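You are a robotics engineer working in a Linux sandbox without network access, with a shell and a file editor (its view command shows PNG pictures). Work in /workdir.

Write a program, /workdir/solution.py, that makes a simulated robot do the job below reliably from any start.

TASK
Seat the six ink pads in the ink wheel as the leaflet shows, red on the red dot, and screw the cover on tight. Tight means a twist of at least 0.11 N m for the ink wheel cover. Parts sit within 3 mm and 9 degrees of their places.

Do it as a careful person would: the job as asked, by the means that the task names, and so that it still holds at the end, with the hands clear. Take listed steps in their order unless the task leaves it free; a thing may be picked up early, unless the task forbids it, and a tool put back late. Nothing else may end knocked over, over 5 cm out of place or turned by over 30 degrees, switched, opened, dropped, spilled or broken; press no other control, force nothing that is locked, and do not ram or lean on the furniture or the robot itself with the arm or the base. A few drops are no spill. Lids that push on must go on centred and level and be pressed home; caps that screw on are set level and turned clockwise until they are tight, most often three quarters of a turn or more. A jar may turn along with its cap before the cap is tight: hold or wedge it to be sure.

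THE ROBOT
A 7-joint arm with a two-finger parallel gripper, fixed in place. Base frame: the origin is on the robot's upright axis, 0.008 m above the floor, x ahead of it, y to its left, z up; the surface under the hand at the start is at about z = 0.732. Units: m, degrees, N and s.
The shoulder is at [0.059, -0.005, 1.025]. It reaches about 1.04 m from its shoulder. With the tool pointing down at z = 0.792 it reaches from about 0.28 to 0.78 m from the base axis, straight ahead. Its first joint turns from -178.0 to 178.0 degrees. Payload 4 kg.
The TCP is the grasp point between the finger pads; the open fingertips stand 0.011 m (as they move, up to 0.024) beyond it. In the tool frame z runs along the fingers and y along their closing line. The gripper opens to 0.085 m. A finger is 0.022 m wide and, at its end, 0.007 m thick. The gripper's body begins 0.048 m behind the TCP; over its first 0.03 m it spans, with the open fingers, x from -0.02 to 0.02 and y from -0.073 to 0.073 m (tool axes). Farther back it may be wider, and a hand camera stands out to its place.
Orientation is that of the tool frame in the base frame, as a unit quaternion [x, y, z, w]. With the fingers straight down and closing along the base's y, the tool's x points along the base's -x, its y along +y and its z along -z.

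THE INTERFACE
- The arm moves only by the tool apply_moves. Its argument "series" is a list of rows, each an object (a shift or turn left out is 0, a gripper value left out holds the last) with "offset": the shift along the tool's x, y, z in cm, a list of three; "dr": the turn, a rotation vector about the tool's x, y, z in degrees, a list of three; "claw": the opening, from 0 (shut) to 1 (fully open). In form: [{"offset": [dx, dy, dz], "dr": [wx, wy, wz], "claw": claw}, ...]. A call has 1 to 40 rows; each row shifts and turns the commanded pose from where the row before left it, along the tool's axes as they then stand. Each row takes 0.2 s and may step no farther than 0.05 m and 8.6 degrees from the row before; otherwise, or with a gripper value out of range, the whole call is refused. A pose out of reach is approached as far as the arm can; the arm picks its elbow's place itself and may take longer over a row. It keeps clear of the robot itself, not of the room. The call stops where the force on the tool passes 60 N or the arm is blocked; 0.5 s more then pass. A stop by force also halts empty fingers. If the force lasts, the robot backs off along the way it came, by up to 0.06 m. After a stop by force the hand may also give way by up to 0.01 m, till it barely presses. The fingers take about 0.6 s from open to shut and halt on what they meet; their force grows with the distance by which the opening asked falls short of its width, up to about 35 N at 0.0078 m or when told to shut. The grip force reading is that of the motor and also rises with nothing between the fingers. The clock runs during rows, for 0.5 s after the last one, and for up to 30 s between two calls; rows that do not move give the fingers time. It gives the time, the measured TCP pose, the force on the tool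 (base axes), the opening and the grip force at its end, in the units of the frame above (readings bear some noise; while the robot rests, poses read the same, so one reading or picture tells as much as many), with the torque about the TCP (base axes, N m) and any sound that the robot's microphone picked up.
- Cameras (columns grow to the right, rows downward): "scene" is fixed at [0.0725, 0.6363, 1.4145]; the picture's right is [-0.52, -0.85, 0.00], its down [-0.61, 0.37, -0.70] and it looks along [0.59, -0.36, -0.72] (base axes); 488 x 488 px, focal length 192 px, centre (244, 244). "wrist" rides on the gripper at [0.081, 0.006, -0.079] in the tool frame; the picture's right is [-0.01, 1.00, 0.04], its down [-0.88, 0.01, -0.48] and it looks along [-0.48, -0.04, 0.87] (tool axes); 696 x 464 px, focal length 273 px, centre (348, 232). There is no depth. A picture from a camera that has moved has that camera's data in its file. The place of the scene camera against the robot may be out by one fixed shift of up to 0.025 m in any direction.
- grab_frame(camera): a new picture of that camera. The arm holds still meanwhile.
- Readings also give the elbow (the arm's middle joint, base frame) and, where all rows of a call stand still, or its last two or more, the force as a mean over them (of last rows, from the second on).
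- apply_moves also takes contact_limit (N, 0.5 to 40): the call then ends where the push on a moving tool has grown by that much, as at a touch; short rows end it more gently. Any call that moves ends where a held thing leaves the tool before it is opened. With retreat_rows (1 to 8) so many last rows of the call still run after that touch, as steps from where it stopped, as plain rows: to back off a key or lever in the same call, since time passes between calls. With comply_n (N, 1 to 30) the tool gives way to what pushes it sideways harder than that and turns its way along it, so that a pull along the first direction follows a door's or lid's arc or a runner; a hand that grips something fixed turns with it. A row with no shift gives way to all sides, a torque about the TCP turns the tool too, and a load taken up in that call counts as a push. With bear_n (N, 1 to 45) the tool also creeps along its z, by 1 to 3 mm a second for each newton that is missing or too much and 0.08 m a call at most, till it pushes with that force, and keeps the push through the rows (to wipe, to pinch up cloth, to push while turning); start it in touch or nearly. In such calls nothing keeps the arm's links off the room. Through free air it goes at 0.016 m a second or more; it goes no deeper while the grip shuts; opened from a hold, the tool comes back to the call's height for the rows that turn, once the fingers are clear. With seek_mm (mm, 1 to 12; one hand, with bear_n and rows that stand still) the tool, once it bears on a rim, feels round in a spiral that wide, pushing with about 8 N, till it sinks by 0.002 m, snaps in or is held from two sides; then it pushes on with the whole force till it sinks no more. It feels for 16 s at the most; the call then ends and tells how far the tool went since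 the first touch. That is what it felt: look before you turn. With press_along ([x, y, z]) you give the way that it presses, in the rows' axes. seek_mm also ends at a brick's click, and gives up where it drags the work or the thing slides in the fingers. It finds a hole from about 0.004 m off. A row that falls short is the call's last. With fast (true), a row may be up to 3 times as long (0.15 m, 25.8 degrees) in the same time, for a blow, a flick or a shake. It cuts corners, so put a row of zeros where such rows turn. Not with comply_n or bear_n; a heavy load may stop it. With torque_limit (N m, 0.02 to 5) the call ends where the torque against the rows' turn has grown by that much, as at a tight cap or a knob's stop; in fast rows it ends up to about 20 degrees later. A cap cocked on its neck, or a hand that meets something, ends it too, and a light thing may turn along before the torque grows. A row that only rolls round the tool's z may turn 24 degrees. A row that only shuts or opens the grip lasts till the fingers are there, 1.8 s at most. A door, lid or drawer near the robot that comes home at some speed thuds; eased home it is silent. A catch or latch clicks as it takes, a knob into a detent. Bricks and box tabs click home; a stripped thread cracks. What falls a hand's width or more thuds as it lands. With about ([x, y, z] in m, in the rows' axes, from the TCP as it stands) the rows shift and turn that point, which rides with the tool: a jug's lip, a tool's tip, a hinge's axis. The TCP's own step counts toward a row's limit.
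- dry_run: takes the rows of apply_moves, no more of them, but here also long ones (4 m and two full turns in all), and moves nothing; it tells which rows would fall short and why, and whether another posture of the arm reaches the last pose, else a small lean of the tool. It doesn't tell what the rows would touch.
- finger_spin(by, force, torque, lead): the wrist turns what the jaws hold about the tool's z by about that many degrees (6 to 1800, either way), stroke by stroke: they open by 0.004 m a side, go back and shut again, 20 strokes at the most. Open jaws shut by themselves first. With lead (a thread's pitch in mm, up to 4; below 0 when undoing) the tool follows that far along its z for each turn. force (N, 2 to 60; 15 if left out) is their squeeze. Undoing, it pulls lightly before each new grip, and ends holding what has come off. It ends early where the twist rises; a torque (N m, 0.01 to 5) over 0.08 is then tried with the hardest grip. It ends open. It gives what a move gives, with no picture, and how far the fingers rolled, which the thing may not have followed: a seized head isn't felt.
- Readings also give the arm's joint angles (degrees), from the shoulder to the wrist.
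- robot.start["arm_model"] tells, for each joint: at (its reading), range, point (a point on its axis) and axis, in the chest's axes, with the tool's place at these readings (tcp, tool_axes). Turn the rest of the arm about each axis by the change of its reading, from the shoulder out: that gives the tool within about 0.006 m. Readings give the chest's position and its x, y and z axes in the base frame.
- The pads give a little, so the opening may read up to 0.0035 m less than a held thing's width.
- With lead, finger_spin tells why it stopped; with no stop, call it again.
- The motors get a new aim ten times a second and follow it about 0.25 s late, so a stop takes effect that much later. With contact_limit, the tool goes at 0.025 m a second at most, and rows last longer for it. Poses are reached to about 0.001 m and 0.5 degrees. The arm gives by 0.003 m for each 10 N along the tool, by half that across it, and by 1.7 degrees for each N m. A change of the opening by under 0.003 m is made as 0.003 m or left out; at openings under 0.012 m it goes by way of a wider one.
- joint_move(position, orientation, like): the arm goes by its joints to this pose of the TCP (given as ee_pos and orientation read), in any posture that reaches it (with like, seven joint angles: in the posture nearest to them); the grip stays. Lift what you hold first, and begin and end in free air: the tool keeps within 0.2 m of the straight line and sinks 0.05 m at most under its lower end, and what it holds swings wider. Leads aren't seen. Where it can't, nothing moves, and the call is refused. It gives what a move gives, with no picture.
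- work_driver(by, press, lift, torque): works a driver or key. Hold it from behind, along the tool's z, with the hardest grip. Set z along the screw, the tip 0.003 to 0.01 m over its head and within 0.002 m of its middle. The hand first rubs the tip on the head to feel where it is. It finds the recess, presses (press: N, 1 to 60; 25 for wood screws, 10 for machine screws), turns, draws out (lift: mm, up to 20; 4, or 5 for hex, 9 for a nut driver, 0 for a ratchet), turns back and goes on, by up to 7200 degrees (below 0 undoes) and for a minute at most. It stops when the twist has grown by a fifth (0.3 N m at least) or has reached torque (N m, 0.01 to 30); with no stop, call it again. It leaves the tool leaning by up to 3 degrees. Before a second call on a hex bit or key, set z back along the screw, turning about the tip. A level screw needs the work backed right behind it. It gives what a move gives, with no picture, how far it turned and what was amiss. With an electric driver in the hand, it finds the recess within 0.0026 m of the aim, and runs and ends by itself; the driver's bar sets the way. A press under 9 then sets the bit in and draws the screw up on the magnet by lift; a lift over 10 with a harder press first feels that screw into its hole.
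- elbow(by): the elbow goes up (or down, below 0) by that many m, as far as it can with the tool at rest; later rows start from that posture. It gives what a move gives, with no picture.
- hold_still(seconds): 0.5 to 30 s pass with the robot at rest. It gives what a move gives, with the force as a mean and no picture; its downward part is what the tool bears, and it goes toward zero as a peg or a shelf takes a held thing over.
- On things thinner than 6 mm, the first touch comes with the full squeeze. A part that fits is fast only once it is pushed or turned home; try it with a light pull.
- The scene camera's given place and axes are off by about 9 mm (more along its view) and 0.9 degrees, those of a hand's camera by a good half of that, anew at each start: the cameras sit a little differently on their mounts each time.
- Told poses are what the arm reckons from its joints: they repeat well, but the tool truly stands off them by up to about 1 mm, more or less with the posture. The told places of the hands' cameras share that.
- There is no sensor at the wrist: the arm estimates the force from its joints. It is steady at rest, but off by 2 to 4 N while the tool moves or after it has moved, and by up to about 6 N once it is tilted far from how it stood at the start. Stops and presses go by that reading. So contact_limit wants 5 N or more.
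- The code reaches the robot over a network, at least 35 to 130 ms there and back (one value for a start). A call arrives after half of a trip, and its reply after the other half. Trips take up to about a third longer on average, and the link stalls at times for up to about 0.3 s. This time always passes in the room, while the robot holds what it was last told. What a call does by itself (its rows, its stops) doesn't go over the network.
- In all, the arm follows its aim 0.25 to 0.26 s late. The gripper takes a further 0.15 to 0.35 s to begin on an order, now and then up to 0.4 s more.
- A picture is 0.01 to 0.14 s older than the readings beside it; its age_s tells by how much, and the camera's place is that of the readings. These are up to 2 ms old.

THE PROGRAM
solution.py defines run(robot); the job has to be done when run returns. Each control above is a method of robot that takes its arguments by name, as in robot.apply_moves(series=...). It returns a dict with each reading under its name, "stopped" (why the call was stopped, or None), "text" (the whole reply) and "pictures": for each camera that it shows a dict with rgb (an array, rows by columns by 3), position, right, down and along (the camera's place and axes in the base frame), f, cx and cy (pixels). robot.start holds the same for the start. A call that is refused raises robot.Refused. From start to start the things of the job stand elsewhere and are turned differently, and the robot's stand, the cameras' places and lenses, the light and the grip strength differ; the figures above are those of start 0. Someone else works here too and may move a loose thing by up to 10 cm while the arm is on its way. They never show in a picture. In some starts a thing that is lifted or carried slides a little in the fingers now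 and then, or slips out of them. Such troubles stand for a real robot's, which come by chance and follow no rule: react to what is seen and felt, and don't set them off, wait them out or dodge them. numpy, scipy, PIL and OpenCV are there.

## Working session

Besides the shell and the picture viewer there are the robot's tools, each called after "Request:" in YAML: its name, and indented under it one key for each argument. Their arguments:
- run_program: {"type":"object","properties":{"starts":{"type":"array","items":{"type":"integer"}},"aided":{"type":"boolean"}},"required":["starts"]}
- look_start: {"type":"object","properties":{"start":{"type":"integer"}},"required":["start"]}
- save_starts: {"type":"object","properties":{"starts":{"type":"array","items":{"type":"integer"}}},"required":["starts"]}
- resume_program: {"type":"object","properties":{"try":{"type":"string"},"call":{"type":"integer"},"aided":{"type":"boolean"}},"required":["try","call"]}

Start 0 reads:
t: 0.0
ee_pos: [0.4738, -0.266, 1.0308]
orientation: [0.0, 1.0, -0.001, 0.0]
force: [0.0, 0.0, 0.0]
wrist_torque: [0.0, 0.0, 0.0]
width: 0.0851
finger_force: 0.0
joint angles: [-13.4, 27.5, 32.1, 76.6, -14.4, 79.9, -135.0]
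elbow: [0.25, -0.0519, 1.397]
chest position: [0.0001, -0.0001, 1.0247]
chest axes: [[1.0, 0.0, 0.0], [0.0, 1.0, 0.0], [0.0, 0.0, 1.0]]
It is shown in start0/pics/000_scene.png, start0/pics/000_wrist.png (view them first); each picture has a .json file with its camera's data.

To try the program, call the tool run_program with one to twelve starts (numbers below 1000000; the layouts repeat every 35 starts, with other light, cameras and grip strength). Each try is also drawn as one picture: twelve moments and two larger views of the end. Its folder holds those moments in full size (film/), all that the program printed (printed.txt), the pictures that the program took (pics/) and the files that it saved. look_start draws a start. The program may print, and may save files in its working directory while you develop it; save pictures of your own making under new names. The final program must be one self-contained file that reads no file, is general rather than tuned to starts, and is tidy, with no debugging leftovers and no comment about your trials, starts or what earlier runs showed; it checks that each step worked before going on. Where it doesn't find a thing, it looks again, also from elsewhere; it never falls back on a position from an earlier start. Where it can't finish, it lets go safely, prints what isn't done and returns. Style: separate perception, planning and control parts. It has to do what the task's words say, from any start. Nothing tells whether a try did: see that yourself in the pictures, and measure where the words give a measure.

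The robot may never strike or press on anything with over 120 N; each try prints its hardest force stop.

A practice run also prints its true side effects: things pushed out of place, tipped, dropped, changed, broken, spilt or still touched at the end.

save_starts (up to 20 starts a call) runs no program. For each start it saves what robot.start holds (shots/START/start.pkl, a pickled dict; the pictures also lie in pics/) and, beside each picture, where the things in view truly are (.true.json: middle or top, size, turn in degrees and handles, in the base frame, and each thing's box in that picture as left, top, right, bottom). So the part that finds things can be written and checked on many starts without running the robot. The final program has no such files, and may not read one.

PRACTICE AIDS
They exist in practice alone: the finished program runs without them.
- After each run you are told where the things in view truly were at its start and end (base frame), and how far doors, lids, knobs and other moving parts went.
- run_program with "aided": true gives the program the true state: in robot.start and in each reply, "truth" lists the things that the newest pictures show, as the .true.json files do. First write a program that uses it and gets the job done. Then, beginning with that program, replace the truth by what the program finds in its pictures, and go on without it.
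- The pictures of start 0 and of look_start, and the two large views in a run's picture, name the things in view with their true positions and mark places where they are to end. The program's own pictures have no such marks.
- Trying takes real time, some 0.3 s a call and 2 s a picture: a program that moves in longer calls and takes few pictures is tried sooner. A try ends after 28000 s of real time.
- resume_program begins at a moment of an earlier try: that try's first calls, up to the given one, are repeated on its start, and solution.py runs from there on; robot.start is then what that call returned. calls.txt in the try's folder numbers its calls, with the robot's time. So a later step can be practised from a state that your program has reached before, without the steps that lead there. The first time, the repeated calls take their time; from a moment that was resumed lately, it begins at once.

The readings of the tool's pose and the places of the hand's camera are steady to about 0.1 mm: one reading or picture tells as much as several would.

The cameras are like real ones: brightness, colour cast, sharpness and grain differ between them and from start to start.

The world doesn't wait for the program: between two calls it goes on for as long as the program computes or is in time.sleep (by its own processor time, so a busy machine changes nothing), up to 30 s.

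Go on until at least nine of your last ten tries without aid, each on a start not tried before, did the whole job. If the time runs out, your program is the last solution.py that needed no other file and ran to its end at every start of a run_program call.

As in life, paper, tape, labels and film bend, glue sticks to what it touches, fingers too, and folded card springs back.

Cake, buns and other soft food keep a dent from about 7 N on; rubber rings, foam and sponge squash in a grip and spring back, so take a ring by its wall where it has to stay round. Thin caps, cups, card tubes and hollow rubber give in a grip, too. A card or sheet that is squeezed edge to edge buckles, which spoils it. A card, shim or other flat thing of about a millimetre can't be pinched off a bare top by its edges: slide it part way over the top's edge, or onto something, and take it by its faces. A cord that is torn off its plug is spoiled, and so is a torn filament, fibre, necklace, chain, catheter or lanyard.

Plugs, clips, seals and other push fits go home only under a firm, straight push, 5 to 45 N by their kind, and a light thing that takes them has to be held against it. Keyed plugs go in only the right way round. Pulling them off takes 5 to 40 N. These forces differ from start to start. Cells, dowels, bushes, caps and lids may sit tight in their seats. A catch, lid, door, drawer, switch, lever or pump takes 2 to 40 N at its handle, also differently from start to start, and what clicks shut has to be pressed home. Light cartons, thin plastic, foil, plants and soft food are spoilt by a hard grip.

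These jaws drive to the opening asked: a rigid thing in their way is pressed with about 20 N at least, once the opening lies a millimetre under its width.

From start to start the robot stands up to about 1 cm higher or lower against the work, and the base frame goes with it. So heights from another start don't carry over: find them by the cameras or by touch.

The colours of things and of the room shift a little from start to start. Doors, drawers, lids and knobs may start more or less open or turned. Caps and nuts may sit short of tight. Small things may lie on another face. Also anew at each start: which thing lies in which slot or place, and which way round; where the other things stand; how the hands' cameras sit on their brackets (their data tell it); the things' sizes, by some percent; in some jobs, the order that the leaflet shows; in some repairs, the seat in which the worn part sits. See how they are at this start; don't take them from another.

View /workdir/start0/pics/000_scene.png

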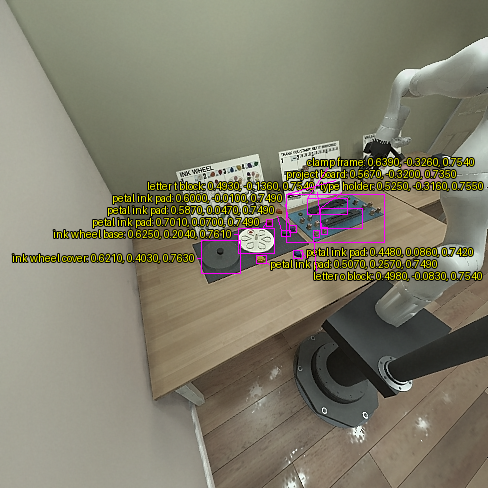

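View /workdir/start0/pics/000_wrist.png

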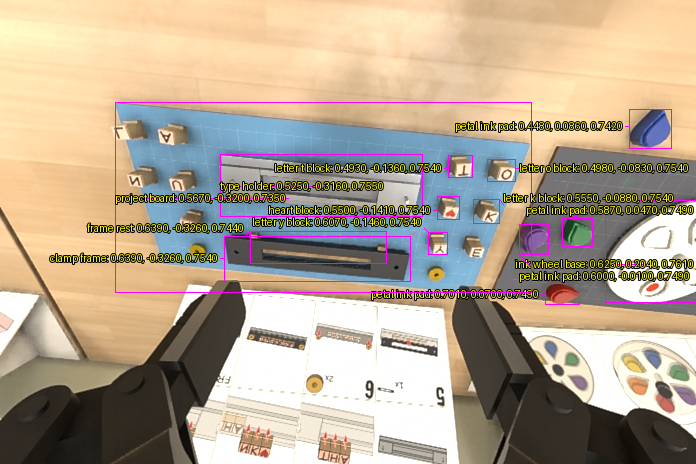

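```bash
cd /workdir; ls -laR . | head -50; cat start0/pics/*.json; nproc; free -g; python3 -c "import cv2, numpy, scipy; print(cv2.__version__, numpy.__version__, scipy.__version__)"
```

```text
.:
total 16
drwxr-xr-x  4 agent agent 4096 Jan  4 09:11 .
drwxr-xr-x 22 root  root  4096 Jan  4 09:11 ..
drwxr-xr-x  2 agent agent 4096 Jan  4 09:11 pics
drwxr-xr-x  3 agent agent 4096 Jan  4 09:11 start0

./pics:
total 8
drwxr-xr-x 2 agent agent 4096 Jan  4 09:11 .
drwxr-xr-x 4 agent agent 4096 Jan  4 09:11 ..

./start0:
total 12
drwxr-xr-x 3 agent agent 4096 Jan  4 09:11 .
drwxr-xr-x 4 agent agent 4096 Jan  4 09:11 ..
drwxr-xr-x 2 agent agent 4096 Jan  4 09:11 pics

./start0/pics:
total 752
drwxr-xr-x 2 agent agent   4096 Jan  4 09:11 .
drwxr-xr-x 3 agent agent   4096 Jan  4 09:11 ..
-rw-r--r-- 1 agent agent    198 Jan  1  1970 000_scene.json
-rw-r--r-- 1 agent agent 334887 Jan  1  1970 000_scene.png
-rw-r--r-- 1 agent agent    198 Jan  1  1970 000_wrist.json
-rw-r--r-- 1 agent agent 414200 Jan  1  1970 000_wrist.png
{"position": [0.0725, 0.6363, 1.4145], "right": [-0.5202, -0.8541, 0.0], "down": [-0.6137, 0.3738, -0.6955], "along": [0.594, -0.3618, -0.7185], "f": 192.2, "cx": 244.0, "cy": 244.0, "age_s": 0.076}{"position": [0.3928, -0.2587, 1.1088], "right": [0.0134, 0.9991, -0.0389], "down": [0.876, 0.007, 0.4823], "along": [0.4821, -0.0405, -0.8752], "f": 273.0, "cx": 348.0, "cy": 232.0, "age_s": 0.046}2
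               total        used        free      shared  buff/cache   available
Mem:               3           0           3           0           0           3
Swap:              0           0           0
4.12.0 2.3.5 1.16.1
```

Request:
save_starts:
  starts: [0,1,2,3,4,5,6,7,8,9,10,11,12,13,14,15,16,17,18,19]

```text
shots/0: start.pkl, pics/000_scene.true.json, pics/000_wrist.true.json
shots/1: start.pkl, pics/000_scene.true.json, pics/000_wrist.true.json
shots/2: start.pkl, pics/000_scene.true.json, pics/000_wrist.true.json
shots/3: start.pkl, pics/000_scene.true.json, pics/000_wrist.true.json
shots/4: start.pkl, pics/000_scene.true.json, pics/000_wrist.true.json
shots/5: start.pkl, pics/000_scene.true.json, pics/000_wrist.true.json
shots/6: start.pkl, pics/000_scene.true.json, pics/000_wrist.true.json
shots/7: start.pkl, pics/000_scene.true.json, pics/000_wrist.true.json
shots/8: start.pkl, pics/000_scene.true.json, pics/000_wrist.true.json
shots/9: start.pkl, pics/000_scene.true.json, pics/000_wrist.true.json
shots/10: start.pkl, pics/000_scene.true.json, pics/000_wrist.true.json
shots/11: start.pkl, pics/000_scene.true.json, pics/000_wrist.true.json
shots/12: start.pkl, pics/000_scene.true.json, pics/000_wrist.true.json
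shots/13: start.pkl, pics/000_scene.true.json, pics/000_wrist.true.json
shots/14: start.pkl, pics/000_scene.true.json, pics/000_wrist.true.json
shots/15: start.pkl, pics/000_scene.true.json, pics/000_wrist.true.json
shots/16: start.pkl, pics/000_scene.true.json, pics/000_wrist.true.json
shots/17: start.pkl, pics/000_scene.true.json, pics/000_wrist.true.json
shots/18: start.pkl, pics/000_scene.true.json, pics/000_wrist.true.json
shots/19: start.pkl, pics/000_scene.true.json, pics/000_wrist.true.json
```

Request:
look_start:
  start: 1

```text
t: 0.0
ee_pos: [0.2359, 0.3641, 1.0632]
orientation: [0.0, 1.0, 0.0, 0.0]
force: [0.0, 0.0, 0.0]
wrist_torque: [0.0, 0.0, 0.0]
width: 0.0853
finger_force: 0.1
joint angles: [63.6, 13.2, -0.5, 88.1, 0.1, 78.6, 115.8]
elbow: [0.1081, 0.0838, 1.4338]
chest position: [-0.0001, -0.0, 1.0248]
chest axes: [[1.0, -0.0002, 0.0], [0.0002, 1.0, 0.0], [0.0, 0.0, 1.0]]
pictures: runs/002_start1/pics/000_scene.png, runs/002_start1/pics/000_wrist.png
```

```bash
cd /workdir; cat shots/0/pics/000_scene.true.json; echo; cat shots/0/pics/000_wrist.true.json; echo; python3 -c "
import pickle
s=pickle.load(open('shots/0/start.pkl','rb'))
for k,v in s.items():
    if k=='pictures':
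        for c,p in v.items(): print(c,{a:(b if a!='rgb' else b.shape) for a,b in p.items()})
    else: print(k,v)
"; ls shots/0/pics
```

```text
{"time_s": 0.0, "things": [{"name": "ink wheel base", "centre": [0.625, 0.204, 0.761], "size": [0.178, 0.178, 0.046], "yaw": -95.0, "tilt": 0, "foot_top_z": [0.738, 0.784], "box": [238, 228, 274, 253]}, {"name": "petal ink pad", "centre": [0.701, 0.07, 0.749], "size": [0.031, 0.042, 0.021], "yaw": -165.0, "tilt": 0, "foot_top_z": [0.738, 0.759], "box": [266, 219, 272, 226]}, {"name": "petal ink pad", "centre": [0.507, 0.257, 0.749], "size": [0.031, 0.042, 0.021], "yaw": -43.0, "tilt": 0, "foot_top_z": [0.738, 0.759], "box": [256, 255, 266, 263]}, {"name": "petal ink pad", "centre": [0.448, 0.086, 0.742], "size": [0.031, 0.042, 0.021], "yaw": -82.0, "tilt": 0, "foot_top_z": [0.732, 0.752], "box": [293, 250, 302, 258]}, {"name": "petal ink pad", "centre": [0.587, 0.047, 0.749], "size": [0.031, 0.042, 0.021], "yaw": -55.0, "tilt": 0, "foot_top_z": [0.738, 0.759], "box": [281, 230, 290, 236]}, {"name": "petal ink pad", "centre": [0.6, -0.01, 0.749], "size": [0.031, 0.042, 0.021], "yaw": 82.0, "tilt": 0, "foot_top_z": [0.738, 0.759], "box": [289, 225, 296, 232]}, {"name": "ink wheel cover", "centre": [0.621, 0.403, 0.763], "size": [0.177, 0.177, 0.048], "yaw": 91.0, "tilt": 0, "foot_top_z": [0.738, 0.787], "box": [201, 240, 240, 273]}, {"name": "type holder", "centre": [0.525, -0.316, 0.755], "size": [0.267, 0.061, 0.033], "yaw": -95.0, "tilt": 0, "foot_top_z": [0.738, 0.772], "box": [320, 208, 362, 228]}, {"name": "letter t block", "centre": [0.493, -0.136, 0.754], "size": [0.018, 0.022, 0.031], "yaw": -86.0, "tilt": 0, "foot_top_z": [0.738, 0.769], "box": [321, 227, 327, 234]}, {"name": "heart block", "centre": [0.55, -0.141, 0.754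], "size": [0.018, 0.022, 0.031], "yaw": -98.0, "tilt": 0, "foot_top_z": [0.738, 0.769]}, {"name": "project board", "centre": [0.567, -0.32, 0.735], "size": [0.525, 0.248, 0.007], "yaw": -95.0, "tilt": 0, "foot_top_z": [0.732, 0.738], "box": [286, 194, 384, 242]}, {"name": "clamp frame", "centre": [0.639, -0.326, 0.754], "size": [0.28, 0.049, 0.007], "yaw": -95.0, "tilt": 0, "foot_top_z": [0.75, 0.757], "box": [307, 198, 347, 214]}, {"name": "letter y block", "centre": [0.607, -0.146, 0.754], "size": [0.018, 0.022, 0.031], "yaw": -89.0, "tilt": 0, "foot_top_z": [0.738, 0.769]}, {"name": "letter o block", "centre": [0.498, -0.083, 0.754], "size": [0.018, 0.022, 0.031], "yaw": -91.0, "tilt": 0, "foot_top_z": [0.738, 0.769], "box": [313, 230, 319, 237]}, {"name": "frame rest", "centre": [0.639, -0.326, 0.744], "size": [0.207, 0.059, 0.012], "yaw": -95.0, "tilt": 0, "foot_top_z": [0.738, 0.75]}, {"name": "letter k block", "centre": [0.555, -0.088, 0.754], "size": [0.018, 0.022, 0.031], "yaw": -102.0, "tilt": 0, "foot_top_z": [0.738, 0.769]}]}
{"time_s": 0.0, "things": [{"name": "ink wheel base", "centre": [0.625, 0.204, 0.761], "size": [0.178, 0.178, 0.046], "yaw": -95.0, "tilt": 0, "foot_top_z": [0.738, 0.784], "box": [605, 200, 696, 302]}, {"name": "petal ink pad", "centre": [0.701, 0.07, 0.749], "size": [0.031, 0.042, 0.021], "yaw": -165.0, "tilt": 0, "foot_top_z": [0.738, 0.759], "box": [545, 283, 579, 304]}, {"name": "petal ink pad", "centre": [0.507, 0.257, 0.749], "size": [0.031, 0.042, 0.021], "yaw": -43.0, "tilt": 0, "foot_top_z": [0.738, 0.759]}, {"name": "petal ink pad", "centre": [0.448, 0.086, 0.742], "size": [0.031, 0.042, 0.021], "yaw": -82.0, "tilt": 0, "foot_top_z": [0.732, 0.752], "box": [629, 109, 671, 148]}, {"name": "petal ink pad", "centre": [0.587, 0.047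, 0.749], "size": [0.031, 0.042, 0.021], "yaw": -55.0, "tilt": 0, "foot_top_z": [0.738, 0.759], "box": [562, 218, 592, 246]}, {"name": "petal ink pad", "centre": [0.6, -0.01, 0.749], "size": [0.031, 0.042, 0.021], "yaw": 82.0, "tilt": 0, "foot_top_z": [0.738, 0.759], "box": [519, 224, 548, 254]}, {"name": "ink wheel cover", "centre": [0.621, 0.403, 0.763], "size": [0.177, 0.177, 0.048], "yaw": 91.0, "tilt": 0, "foot_top_z": [0.738, 0.787]}, {"name": "type holder", "centre": [0.525, -0.316, 0.755], "size": [0.267, 0.061, 0.033], "yaw": -95.0, "tilt": 0, "foot_top_z": [0.738, 0.772], "box": [220, 154, 422, 216]}, {"name": "letter t block", "centre": [0.493, -0.136, 0.754], "size": [0.018, 0.022, 0.031], "yaw": -86.0, "tilt": 0, "foot_top_z": [0.738, 0.769], "box": [448, 155, 472, 177]}, {"name": "heart block", "centre": [0.55, -0.141, 0.754], "size": [0.018, 0.022, 0.031], "yaw": -98.0, "tilt": 0, "foot_top_z": [0.738, 0.769], "box": [437, 196, 459, 219]}, {"name": "project board", "centre": [0.567, -0.32, 0.735], "size": [0.525, 0.248, 0.007], "yaw": -95.0, "tilt": 0, "foot_top_z": [0.732, 0.738], "box": [115, 102, 531, 292]}, {"name": "clamp frame", "centre": [0.639, -0.326, 0.754], "size": [0.28, 0.049, 0.007], "yaw": -95.0, "tilt": 0, "foot_top_z": [0.75, 0.757], "box": [224, 236, 410, 281]}, {"name": "letter y block", "centre": [0.607, -0.146, 0.754], "size": [0.018, 0.022, 0.031], "yaw": -89.0, "tilt": 0, "foot_top_z": [0.738, 0.769], "box": [428, 232, 447, 254]}, {"name": "letter o block", "centre": [0.498, -0.083, 0.754], "size": [0.018, 0.022, 0.031], "yaw": -91.0, "tilt": 0, "foot_top_z": [0.738, 0.769], "box": [487, 159, 515, 181]}, {"name": "frame rest", "centre": [0.639, -0.326, 0.744], "size": [0.207, 0.059, 0.012], "yaw": -95.0, "tilt": 0, "foot_top_z": [0.738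, 0.75], "box": [250, 231, 386, 263]}, {"name": "letter k block", "centre": [0.555, -0.088, 0.754], "size": [0.018, 0.022, 0.031], "yaw": -102.0, "tilt": 0, "foot_top_z": [0.738, 0.769], "box": [473, 199, 499, 223]}]}
stopped None
text t: 0.0
ee_pos: [0.4738, -0.266, 1.0308]
orientation: [0.0, 1.0, -0.001, 0.0]
force: [0.0, 0.0, 0.0]
wrist_torque: [0.0, 0.0, 0.0]
width: 0.0851
finger_force: 0.0
joint angles: [-13.4, 27.5, 32.1, 76.6, -14.4, 79.9, -135.0]
elbow: [0.25, -0.0519, 1.397]
chest position: [0.0001, -0.0001, 1.0247]
chest axes: [[1.0, 0.0, 0.0], [0.0, 1.0, 0.0], [0.0, 0.0, 1.0]]
t 0.0
ee_pos [0.4738, -0.266, 1.0308]
orientation [0.0, 1.0, -0.001, 0.0]
force [0.0, 0.0, 0.0]
wrist_torque [0.0, 0.0, 0.0]
width 0.0851
finger_force 0.0
joint angles [-13.4, 27.5, 32.1, 76.6, -14.4, 79.9, -135.0]
elbow [0.25, -0.0519, 1.397]
chest position [0.0001, -0.0001, 1.0247]
chest axes [[1.0, 0.0, 0.0], [0.0, 1.0, 0.0], [0.0, 0.0, 1.0]]
scene {'position': array([0.0725, 0.6363, 1.4145]), 'right': array([-0.5202, -0.8541,  0.    ]), 'down': array([-0.6137,  0.3738, -0.6955]), 'along': array([ 0.594 , -0.3618, -0.7185]), 'f': 192.2, 'cx': 244.0, 'cy': 244.0, 'age_s': 0.076, 'rgb': (488, 488, 3)}
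wrist {'position': array([ 0.3928, -0.2587,  1.1088]), 'right': array([ 0.0134,  0.9991, -0.0389]), 'down': array([0.876 , 0.007 , 0.4823]), 'along': array([ 0.4821, -0.0405, -0.8752]), 'f': 273.0, 'cx': 348.0, 'cy': 232.0, 'age_s': 0.046, 'rgb': (464, 696, 3)}
arm_model {'at': [-13.35, 27.48, 32.06, 76.58, -14.37, 79.87, -135.03], 'range': [[-175.0, 175.0], [-126.0, 126.0], [-175.0, 175.0], [2.0, 145.0], [-175.0, 175.0], [-117.0, 117.0], [-175.0, 175.0]], 'point': [[0.06, 0.0, -0.1284], [0.0588, -0.0052, 0.0], [0.1517, -0.0338, 0.1867], [0.2503, -0.0517, 0.3717], [0.3997, -0.1922, 0.3338], [0.4736, -0.2658, 0.3153], [0.4738, -0.2659, 0.1479]], 'axis': [[0.0, 0.0, 1.0], [0.2309, 0.973, 0.0], [-0.4489, 0.1065, -0.8872], [0.6539, 0.7159, -0.2449], [-0.6966, 0.6959, 0.1745], [0.7067, 0.7075, -0.0005], [-0.0006, 0.0013, 1.0]], 'slides': [False, False, False, False, False, False, False], 'tcp': [0.4739, -0.2661, 0.0058], 'tool_axes': [[-1.0, 0.0, -0.0006], [0.0, 1.0, -0.0013], [0.0006, -0.0013, -1.0]]}
000_scene.json
000_scene.png
000_scene.true.json
000_wrist.json
000_wrist.png
000_wrist.true.json
```

View /workdir/runs/002_start1/pics/000_scene.png

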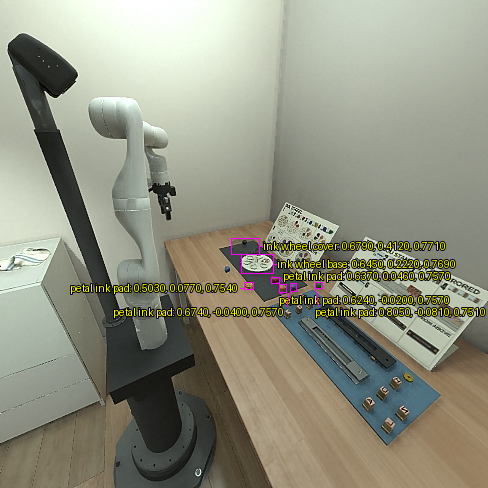

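View /workdir/runs/002_start1/pics/000_wrist.png

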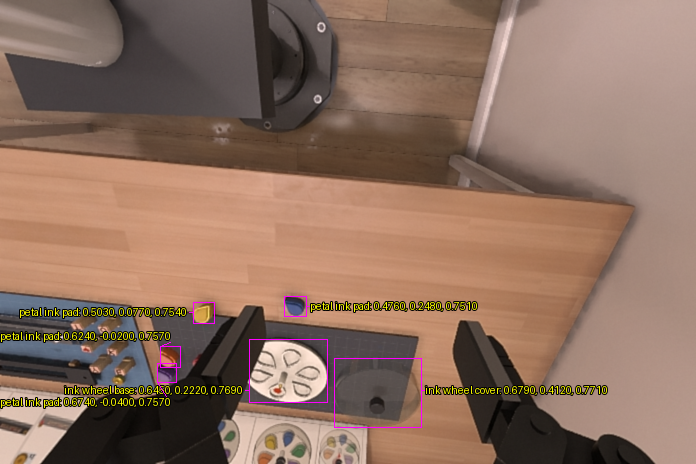

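Request:
save_starts:
  starts: [20,21,22,23,24,25,26,27,28,29,30,31,32,33,34]

```text
shots/20: start.pkl, pics/000_scene.true.json, pics/000_wrist.true.json
shots/21: start.pkl, pics/000_scene.true.json, pics/000_wrist.true.json
shots/22: start.pkl, pics/000_scene.true.json, pics/000_wrist.true.json
shots/23: start.pkl, pics/000_scene.true.json, pics/000_wrist.true.json
shots/24: start.pkl, pics/000_scene.true.json, pics/000_wrist.true.json
shots/25: start.pkl, pics/000_scene.true.json, pics/000_wrist.true.json
shots/26: start.pkl, pics/000_scene.true.json, pics/000_wrist.true.json
shots/27: start.pkl, pics/000_scene.true.json, pics/000_wrist.true.json
shots/28: start.pkl, pics/000_scene.true.json, pics/000_wrist.true.json
shots/29: start.pkl, pics/000_scene.true.json, pics/000_wrist.true.json
shots/30: start.pkl, pics/000_scene.true.json, pics/000_wrist.true.json
shots/31: start.pkl, pics/000_scene.true.json, pics/000_wrist.true.json
shots/32: start.pkl, pics/000_scene.true.json, pics/000_wrist.true.json
shots/33: start.pkl, pics/000_scene.true.json, pics/000_wrist.true.json
shots/34: start.pkl, pics/000_scene.true.json, pics/000_wrist.true.json
```

```bash
cd /workdir; cat > overview.py <<'E'
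import pickle, json, numpy as np, cv2
sc=[];wr=[]
for i in range(35):
    s=pickle.load(open(f'shots/{i}/start.pkl','rb'))
    th={}
    for c in ('scene','wrist'):
        for t in json.load(open(f'shots/{i}/pics/000_{c}.true.json'))['things']:
            th[(t['name'],tuple(t['centre']))]=t
    print(i,'ee',s['ee_pos'],s['orientation'],'scene',s['pictures']['scene']['position'],s['pictures']['scene']['f'],s['pictures']['scene']['rgb'].shape,'wf',s['pictures']['wrist']['f'],s['pictures']['wrist']['rgb'].shape, s['joint angles'])
    for t in th.values():
        if 'ink' in t['name']: print('    ',t['name'],t['centre'],t['size'],t['yaw'],t['tilt'],t['foot_top_z'])
    sc.append(cv2.resize(s['pictures']['scene']['rgb'],(400,400)));wr.append(cv2.resize(s['pictures']['wrist']['rgb'],(480,320)))
for k in range(3):
    a=sc[12*k:12*k+12]; a+= [a[0]*0]*(12-len(a))
    cv2.imwrite(f'pics/sc{k}.png',np.vstack([np.hstack(a[4*j:4*j+4]) for j in range(3)])[...,::-1])
    a=wr[12*k:12*k+12]; a+= [a[0]*0]*(12-len(a))
    cv2.imwrite(f'pics/wr{k}.png',np.vstack([np.hstack(a[3*j:3*j+3]) for j in range(4)])[...,::-1])
E
python3 overview.py > ov.txt; grep -v '^  ' ov.txt | cut -c1-230; head -60 ov.txt | grep '^  '
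```

```text
0 ee [0.4738, -0.266, 1.0308] [0.0, 1.0, -0.001, 0.0] scene [0.0725 0.6363 1.4145] 192.2 (488, 488, 3) wf 273.0 (464, 696, 3) [-13.4, 27.5, 32.1, 76.6, -14.4, 79.9, -135.0]
1 ee [0.2359, 0.3641, 1.0632] [0.0, 1.0, 0.0, 0.0] scene [ 0.067  -0.6216  1.4322] 224.1 (488, 488, 3) wf 276.6 (464, 696, 3) [63.6, 13.2, -0.5, 88.1, 0.1, 78.6, 115.8]
2 ee [0.4588, -0.0352, 1.0586] [0.0, 1.0, 0.0, 0.001] scene [ 0.0766 -0.6371  1.2656] 182.2 (488, 488, 3) wf 273.1 (464, 696, 3) [122.0, -44.3, 80.0, 91.2, 43.8, 96.0, 140.0]
3 ee [0.4573, 0.0463, 1.0575] [0.001, 1.0, 0.0, 0.0] scene [0.2375 0.4882 1.4122] 196.7 (488, 488, 3) wf 282.7 (464, 696, 3) [-36.7, 23.5, -63.2, 88.3, 21.1, 81.2, 152.1]
4 ee [0.2972, 0.3614, 1.0532] [0.0, 1.0, 0.001, 0.0] scene [ 0.407  -0.47    1.2697] 222.2 (488, 488, 3) wf 270.0 (464, 696, 3) [55.2, 17.2, -1.8, 84.5, 0.5, 78.2, 122.9]
5 ee [0.3714, 0.2535, 1.0277] [0.0, 1.0, 0.0, 0.0] scene [ 0.4098 -0.4753  1.4261] 223.0 (488, 488, 3) wf 276.4 (464, 696, 3) [26.9, 14.9, -15.6, 93.3, 4.1, 72.4, 136.8]
6 ee [0.4528, -0.0825, 1.0735] [0.0, 1.0, -0.001, 0.001] scene [0.0744 0.4941 1.4227] 188.3 (488, 488, 3) wf 309.1 (464, 696, 3) [4.3, 12.5, 20.8, 87.8, -4.4, 80.5, -163.2]
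7 ee [0.4855, -0.2447, 0.9943] [0.0, 1.0, -0.001, 0.0] scene [ 0.0698 -0.6193  1.285 ] 226.7 (488, 488, 3) wf 335.3 (464, 696, 3) [-11.8, 28.4, 29.3, 81.5, -14.0, 73.6, -138.0]
8 ee [0.427, -0.1723, 1.0621] [-0.003, 1.0, -0.001, 0.0] scene [0.4125 0.4749 1.2664] 205.6 (488, 488, 3) wf 284.7 (464, 696, 3) [12.4, 16.5, 50.7, 89.4, -12.9, 80.1, -140.4]
9 ee [0.292, 0.3557, 1.0594] [0.0, 1.0, 0.0, 0.0] scene [ 0.0592 -0.624   1.4221] 191.1 (488, 488, 3) wf 310.5 (464, 696, 3) [55.8, 16.0, -1.2, 85.1, 0.3, 78.9, 123.0]
10 ee [0.4375, -0.1968, 1.0641] [0.001, 1.0, 0.0, 0.0] scene [0.2337 0.6289 1.4197] 222.6 (488, 488, 3) wf 309.9 (464, 696, 3) [2.0, 18.2, 41.6, 85.2, -12.1, 81.2, -140.1]
11 ee [0.3954, -0.2336, 1.0957] [0.001, 1.0, 0.0, -0.001] scene [0.0755 0.4805 1.2722] 248.5 (488, 488, 3) wf 269.3 (464, 696, 3) [-21.5, 13.2, 17.8, 82.6, -4.0, 84.9, -140.8]
12 ee [0.0426, -0.3736, 1.0884] [-0.001, 1.0, 0.0, 0.0] scene [0.3857 0.4697 1.4387] 182.3 (488, 488, 3) wf 273.6 (464, 696, 3) [-91.4, 8.5, 1.7, 89.3, -0.3, 82.1, -86.8]
13 ee [0.5051, -0.2004, 0.9953] [0.0, 1.0, 0.0, 0.001] scene [0.0725 0.4824 1.2666] 181.8 (488, 488, 3) wf 318.9 (464, 696, 3) [-1.3, 29.2, 37.2, 82.3, -17.9, 74.4, -140.2]
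14 ee [0.4599, -0.0101, 1.0227] [0.001, 1.0, 0.0, 0.0] scene [ 0.0723 -0.62    1.2917] 218.1 (488, 488, 3) wf 304.3 (464, 696, 3) [124.9, -43.1, 85.6, 96.3, 43.0, 88.4, 137.5]
15 ee [0.5427, 0.0226, 0.9913] [0.0, 1.0, 0.0, 0.0] scene [ 0.0661 -0.4679  1.2805] 185.4 (488, 488, 3) wf 311.1 (464, 696, 3) [-27.6, 35.8, -52.9, 81.3, 28.6, 76.9, 153.6]
16 ee [-0.2212, -0.396, 1.0121] [0.001, 1.0, 0.0, 0.0] scene [ 0.211  -0.4954  1.4196] 163.5 (488, 488, 3) wf 284.8 (464, 696, 3) [-113.7, 25.9, 18.6, 80.1, -8.3, 75.3, -47.4]
17 ee [0.4665, -0.2783, 1.0382] [0.001, 1.0, 0.0, 0.0] scene [ 0.2271 -0.636   1.4217] 216.0 (488, 488, 3) wf 304.8 (464, 696, 3) [-16.4, 27.1, 29.9, 75.3, -13.3, 81.0, -134.5]
18 ee [0.4261, -0.3372, 1.0612] [0.0, 1.0, 0.0, 0.0] scene [0.4154 0.4795 1.2721] 183.0 (488, 488, 3) wf 278.6 (464, 696, 3) [-33.1, 26.2, 16.3, 70.3, -7.2, 84.4, -131.5]
19 ee [0.4766, 0.2607, 1.0204] [0.0, 1.0, 0.0, 0.0] scene [ 0.2457 -0.626   1.4432] 224.5 (488, 488, 3) wf 326.1 (464, 696, 3) [22.2, 27.3, -15.8, 76.7, 7.4, 77.1, 142.0]
20 ee [0.4977, -0.0056, 1.0621] [0.0, 1.0, 0.0, 0.0] scene [0.0731 0.4879 1.4225] 250.6 (488, 488, 3) wf 319.2 (464, 696, 3) [-38.9, 29.3, -62.8, 80.8, 25.9, 85.3, 157.1]
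21 ee [0.0239, -0.4593, 1.0292] [0.0, 1.0, 0.0, 0.0] scene [ 0.3937 -0.6388  1.4095] 239.5 (488, 488, 3) wf 271.7 (464, 696, 3) [-93.5, 21.7, 1.7, 82.5, -0.7, 75.8, -84.7]
22 ee [0.2316, 0.4089, 1.0669] [0.0, 1.0, 0.0, 0.0] scene [ 0.2353 -0.4707  1.2805] 191.5 (488, 488, 3) wf 340.7 (464, 696, 3) [65.9, 18.4, -1.6, 80.3, 0.5, 81.2, 112.5]
23 ee [0.2588, 0.3797, 1.0563] [0.0, 1.0, 0.0, -0.001] scene [ 0.073  -0.6209  1.4491] 237.4 (488, 488, 3) wf 280.6 (464, 696, 3) [61.4, 16.7, -1.0, 84.8, 0.2, 78.6, 117.6]
24 ee [0.4594, 0.0191, 1.0341] [0.0, 1.0, 0.0, 0.0] scene [ 0.242  -0.6276  1.4191] 239.9 (488, 488, 3) wf 277.0 (464, 696, 3) [-41.1, 25.3, -64.3, 91.6, 23.2, 77.8, 154.0]
25 ee [0.1125, -0.4462, 1.0355] [0.0, 1.0, 0.0, 0.001] scene [ 0.2211 -0.64    1.4104] 202.4 (488, 488, 3) wf 302.4 (464, 696, 3) [-83.3, 20.0, 0.3, 83.9, -0.2, 76.1, -96.4]
26 ee [0.0457, -0.4576, 1.0431] [0.0, 1.0, 0.0, 0.0] scene [ 0.3932 -0.6375  1.4182] 212.9 (488, 488, 3) wf 310.4 (464, 696, 3) [-91.4, 20.9, 0.8, 81.1, -0.3, 78.0, -87.8]
27 ee [0.4415, 0.3169, 1.0592] [0.0, 1.0, 0.0, 0.0] scene [0.2439 0.487  1.2599] 244.9 (488, 488, 3) wf 319.3 (464, 696, 3) [37.2, 26.0, -4.0, 70.4, 1.7, 83.7, 139.1]
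28 ee [0.1624, -0.4302, 1.0459] [0.0, 1.0, 0.0, 0.0] scene [ 0.3919 -0.6398  1.4167] 217.7 (488, 488, 3) wf 334.6 (464, 696, 3) [-76.8, 18.7, 0.0, 83.7, 0.0, 77.6, -103.2]
29 ee [0.4301, 0.1621, 1.0325] [0.001, 1.0, 0.0, 0.0] scene [ 0.2352 -0.6242  1.2765] 220.3 (488, 488, 3) wf 280.0 (464, 696, 3) [-3.9, 17.9, -36.8, 91.6, 11.0, 74.2, 145.4]
30 ee [0.4555, 0.0594, 1.0435] [0.0, 1.0, -0.001, -0.001] scene [ 0.066  -0.4697  1.4393] 222.4 (488, 488, 3) wf 333.8 (464, 696, 3) [-35.2, 24.7, -64.1, 90.3, 22.6, 79.3, 148.8]
31 ee [0.4924, -0.1886, 0.9994] [-0.001, 1.0, 0.0, 0.0] scene [0.0706 0.6318 1.4231] 249.5 (488, 488, 3) wf 278.5 (464, 696, 3) [0.6, 26.8, 37.7, 85.1, -16.7, 73.7, -141.2]
32 ee [0.4759, -0.1258, 1.0728] [0.0, 1.0, -0.001, -0.001] scene [0.4134 0.6332 1.4215] 184.1 (488, 488, 3) wf 288.8 (464, 696, 3) [8.2, 18.6, 35.7, 82.0, -10.7, 82.9, -152.5]
33 ee [0.4577, -0.0486, 1.0943] [0.001, 1.0, 0.002, 0.0] scene [ 0.0743 -0.473   1.2839] 197.5 (488, 488, 3) wf 301.7 (464, 696, 3) [121.0, -43.2, 77.7, 85.4, 43.0, 101.6, 143.0]
34 ee [0.3923, 0.347, 0.987] [0.001, 1.0, 0.001, 0.0] scene [ 0.2366 -0.4759  1.2604] 188.1 (488, 488, 3) wf 324.6 (464, 696, 3) [44.5, 26.1, -2.3, 83.8, 1.0, 70.1, 132.9]
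     ink wheel base [0.625, 0.204, 0.761] [0.178, 0.178, 0.046] -95.0 0 [0.738, 0.784]
     petal ink pad [0.701, 0.07, 0.749] [0.031, 0.042, 0.021] -165.0 0 [0.738, 0.759]
     petal ink pad [0.507, 0.257, 0.749] [0.031, 0.042, 0.021] -43.0 0 [0.738, 0.759]
     petal ink pad [0.448, 0.086, 0.742] [0.031, 0.042, 0.021] -82.0 0 [0.732, 0.752]
     petal ink pad [0.587, 0.047, 0.749] [0.031, 0.042, 0.021] -55.0 0 [0.738, 0.759]
     petal ink pad [0.6, -0.01, 0.749] [0.031, 0.042, 0.021] 82.0 0 [0.738, 0.759]
     ink wheel cover [0.621, 0.403, 0.763] [0.177, 0.177, 0.048] 91.0 0 [0.738, 0.787]
     ink wheel base [0.645, 0.222, 0.769] [0.175, 0.175, 0.045] -109.0 0 [0.747, 0.792]
     petal ink pad [0.637, 0.046, 0.757] [0.03, 0.042, 0.02] 49.0 0 [0.747, 0.767]
     petal ink pad [0.624, -0.02, 0.757] [0.03, 0.042, 0.02] -75.0 0 [0.747, 0.767]
     petal ink pad [0.503, 0.077, 0.754] [0.03, 0.042, 0.02] -128.0 14 [0.738, 0.77]
     petal ink pad [0.476, 0.248, 0.751] [0.03, 0.042, 0.02] -40.0 0 [0.74, 0.761]
     petal ink pad [0.805, -0.081, 0.751] [0.03, 0.042, 0.02] 100.0 0 [0.74, 0.761]
     petal ink pad [0.674, -0.04, 0.757] [0.03, 0.042, 0.02] -67.0 0 [0.747, 0.767]
     ink wheel cover [0.679, 0.412, 0.771] [0.174, 0.174, 0.047] 87.0 0 [0.747, 0.794]
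     ink wheel base [0.658, 0.098, 0.766] [0.159, 0.159, 0.041] -90.0 0 [0.746, 0.787]
     petal ink pad [0.619, -0.188, 0.752] [0.028, 0.038, 0.019] -175.0 12 [0.738, 0.765]
     petal ink pad [0.471, 0.108, 0.748] [0.028, 0.038, 0.019] -78.0 0 [0.739, 0.758]
     petal ink pad [0.424, -0.067, 0.748] [0.028, 0.038, 0.019] 103.0 0 [0.739, 0.758]
     petal ink pad [0.668, -0.146, 0.755] [0.028, 0.038, 0.019] 3.0 0 [0.746, 0.764]
     petal ink pad [0.602, -0.031, 0.755] [0.028, 0.038, 0.019] 153.0 0 [0.746, 0.764]
     ink wheel cover [0.685, 0.332, 0.767] [0.158, 0.158, 0.043] 131.0 0 [0.746, 0.789]
     ink wheel base [0.594, 0.22, 0.764] [0.184, 0.184, 0.047] -83.0 0 [0.74, 0.787]
     petal ink pad [0.602, -0.029, 0.751] [0.032, 0.044, 0.021] -26.0 0 [0.74, 0.762]
     petal ink pad [0.65, 0.003, 0.751] [0.032, 0.044, 0.021] 43.0 0 [0.74, 0.762]
     petal ink pad [0.524, -0.019, 0.751] [0.032, 0.044, 0.021] -86.0 0 [0.74, 0.762]
     petal ink pad [0.696, -0.093, 0.751] [0.032, 0.044, 0.021] -77.0 0 [0.74, 0.762]
     petal ink pad [0.449, 0.12, 0.744] [0.032, 0.044, 0.021] -133.0 0 [0.733, 0.755]
     petal ink pad [0.599, 0.045, 0.751] [0.032, 0.044, 0.021] 101.0 0 [0.74, 0.762]
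     ink wheel cover [0.607, 0.412, 0.765] [0.183, 0.183, 0.05] -156.0 0 [0.74, 0.79]
     ink wheel base [0.622, 0.266, 0.769] [0.165, 0.165, 0.042] -96.0 0 [0.748, 0.791]
     petal ink pad [0.734, 0.021, 0.758] [0.029, 0.039, 0.019] -132.0 0 [0.748, 0.768]
     petal ink pad [0.615, 0.001, 0.758] [0.029, 0.039, 0.019] 16.0 0 [0.748, 0.768]
     petal ink pad [0.436, 0.205, 0.751] [0.029, 0.039, 0.019] -27.0 0 [0.742, 0.761]
     petal ink pad [0.624, 0.065, 0.758] [0.029, 0.039, 0.019] 93.0 0 [0.748, 0.768]
     petal ink pad [0.571, 0.001, 0.758] [0.029, 0.039, 0.019] -42.0 0 [0.748, 0.768]
     petal ink pad [0.684, -0.024, 0.754] [0.029, 0.039, 0.019] 36.0 17 [0.738, 0.77]
     ink wheel cover [0.646, 0.45, 0.771] [0.164, 0.164, 0.045] -8.0 0 [0.748, 0.793]
     ink wheel base [0.69, 0.174, 0.771] [0.164, 0.164, 0.042] -74.0 0 [0.75, 0.792]
     petal ink pad [0.675, -0.044, 0.759] [0.029, 0.039, 0.019] 157.0 0 [0.75, 0.769]
     petal ink pad [0.695, 0.028, 0.759] [0.029, 0.039, 0.019] -36.0 0 [0.75, 0.769]
     petal ink pad [0.513, 0.22, 0.753] [0.029, 0.039, 0.019] -107.0 0 [0.743, 0.762]
     petal ink pad [0.51, -0.015, 0.753] [0.029, 0.039, 0.019] -45.0 0 [0.743, 0.762]
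     petal ink pad [0.757, -0.002, 0.759] [0.029, 0.039, 0.019] 63.0 0 [0.75, 0.769]
     petal ink pad [0.696, -0.08, 0.759] [0.029, 0.039, 0.019] 33.0 0 [0.75, 0.769]
     ink wheel cover [0.648, 0.426, 0.772] [0.163, 0.163, 0.045] 97.0 0 [0.75, 0.794]
     ink wheel base [0.618, 0.304, 0.769] [0.164, 0.164, 0.042] -70.0 0 [0.748, 0.79]
     petal ink pad [0.618, 0.094, 0.757] [0.029, 0.039, 0.019] 31.0 0 [0.748, 0.767]
     petal ink pad [0.72, 0.155, 0.757] [0.029, 0.039, 0.019] 131.0 0 [0.748, 0.767]
     petal ink pad [0.426, 0.248, 0.75] [0.029, 0.039, 0.019] 10.0 0 [0.741, 0.76]
     petal ink pad [0.492, 0.058, 0.755] [0.029, 0.039, 0.019] 63.0 17 [0.739, 0.771]
     petal ink pad [0.737, 0.02, 0.757] [0.029, 0.039, 0.019] -120.0 0 [0.748, 0.767]
     petal ink pad [0.608, 0.052, 0.757] [0.029, 0.039, 0.019] 7.0 0 [0.748, 0.767]
```

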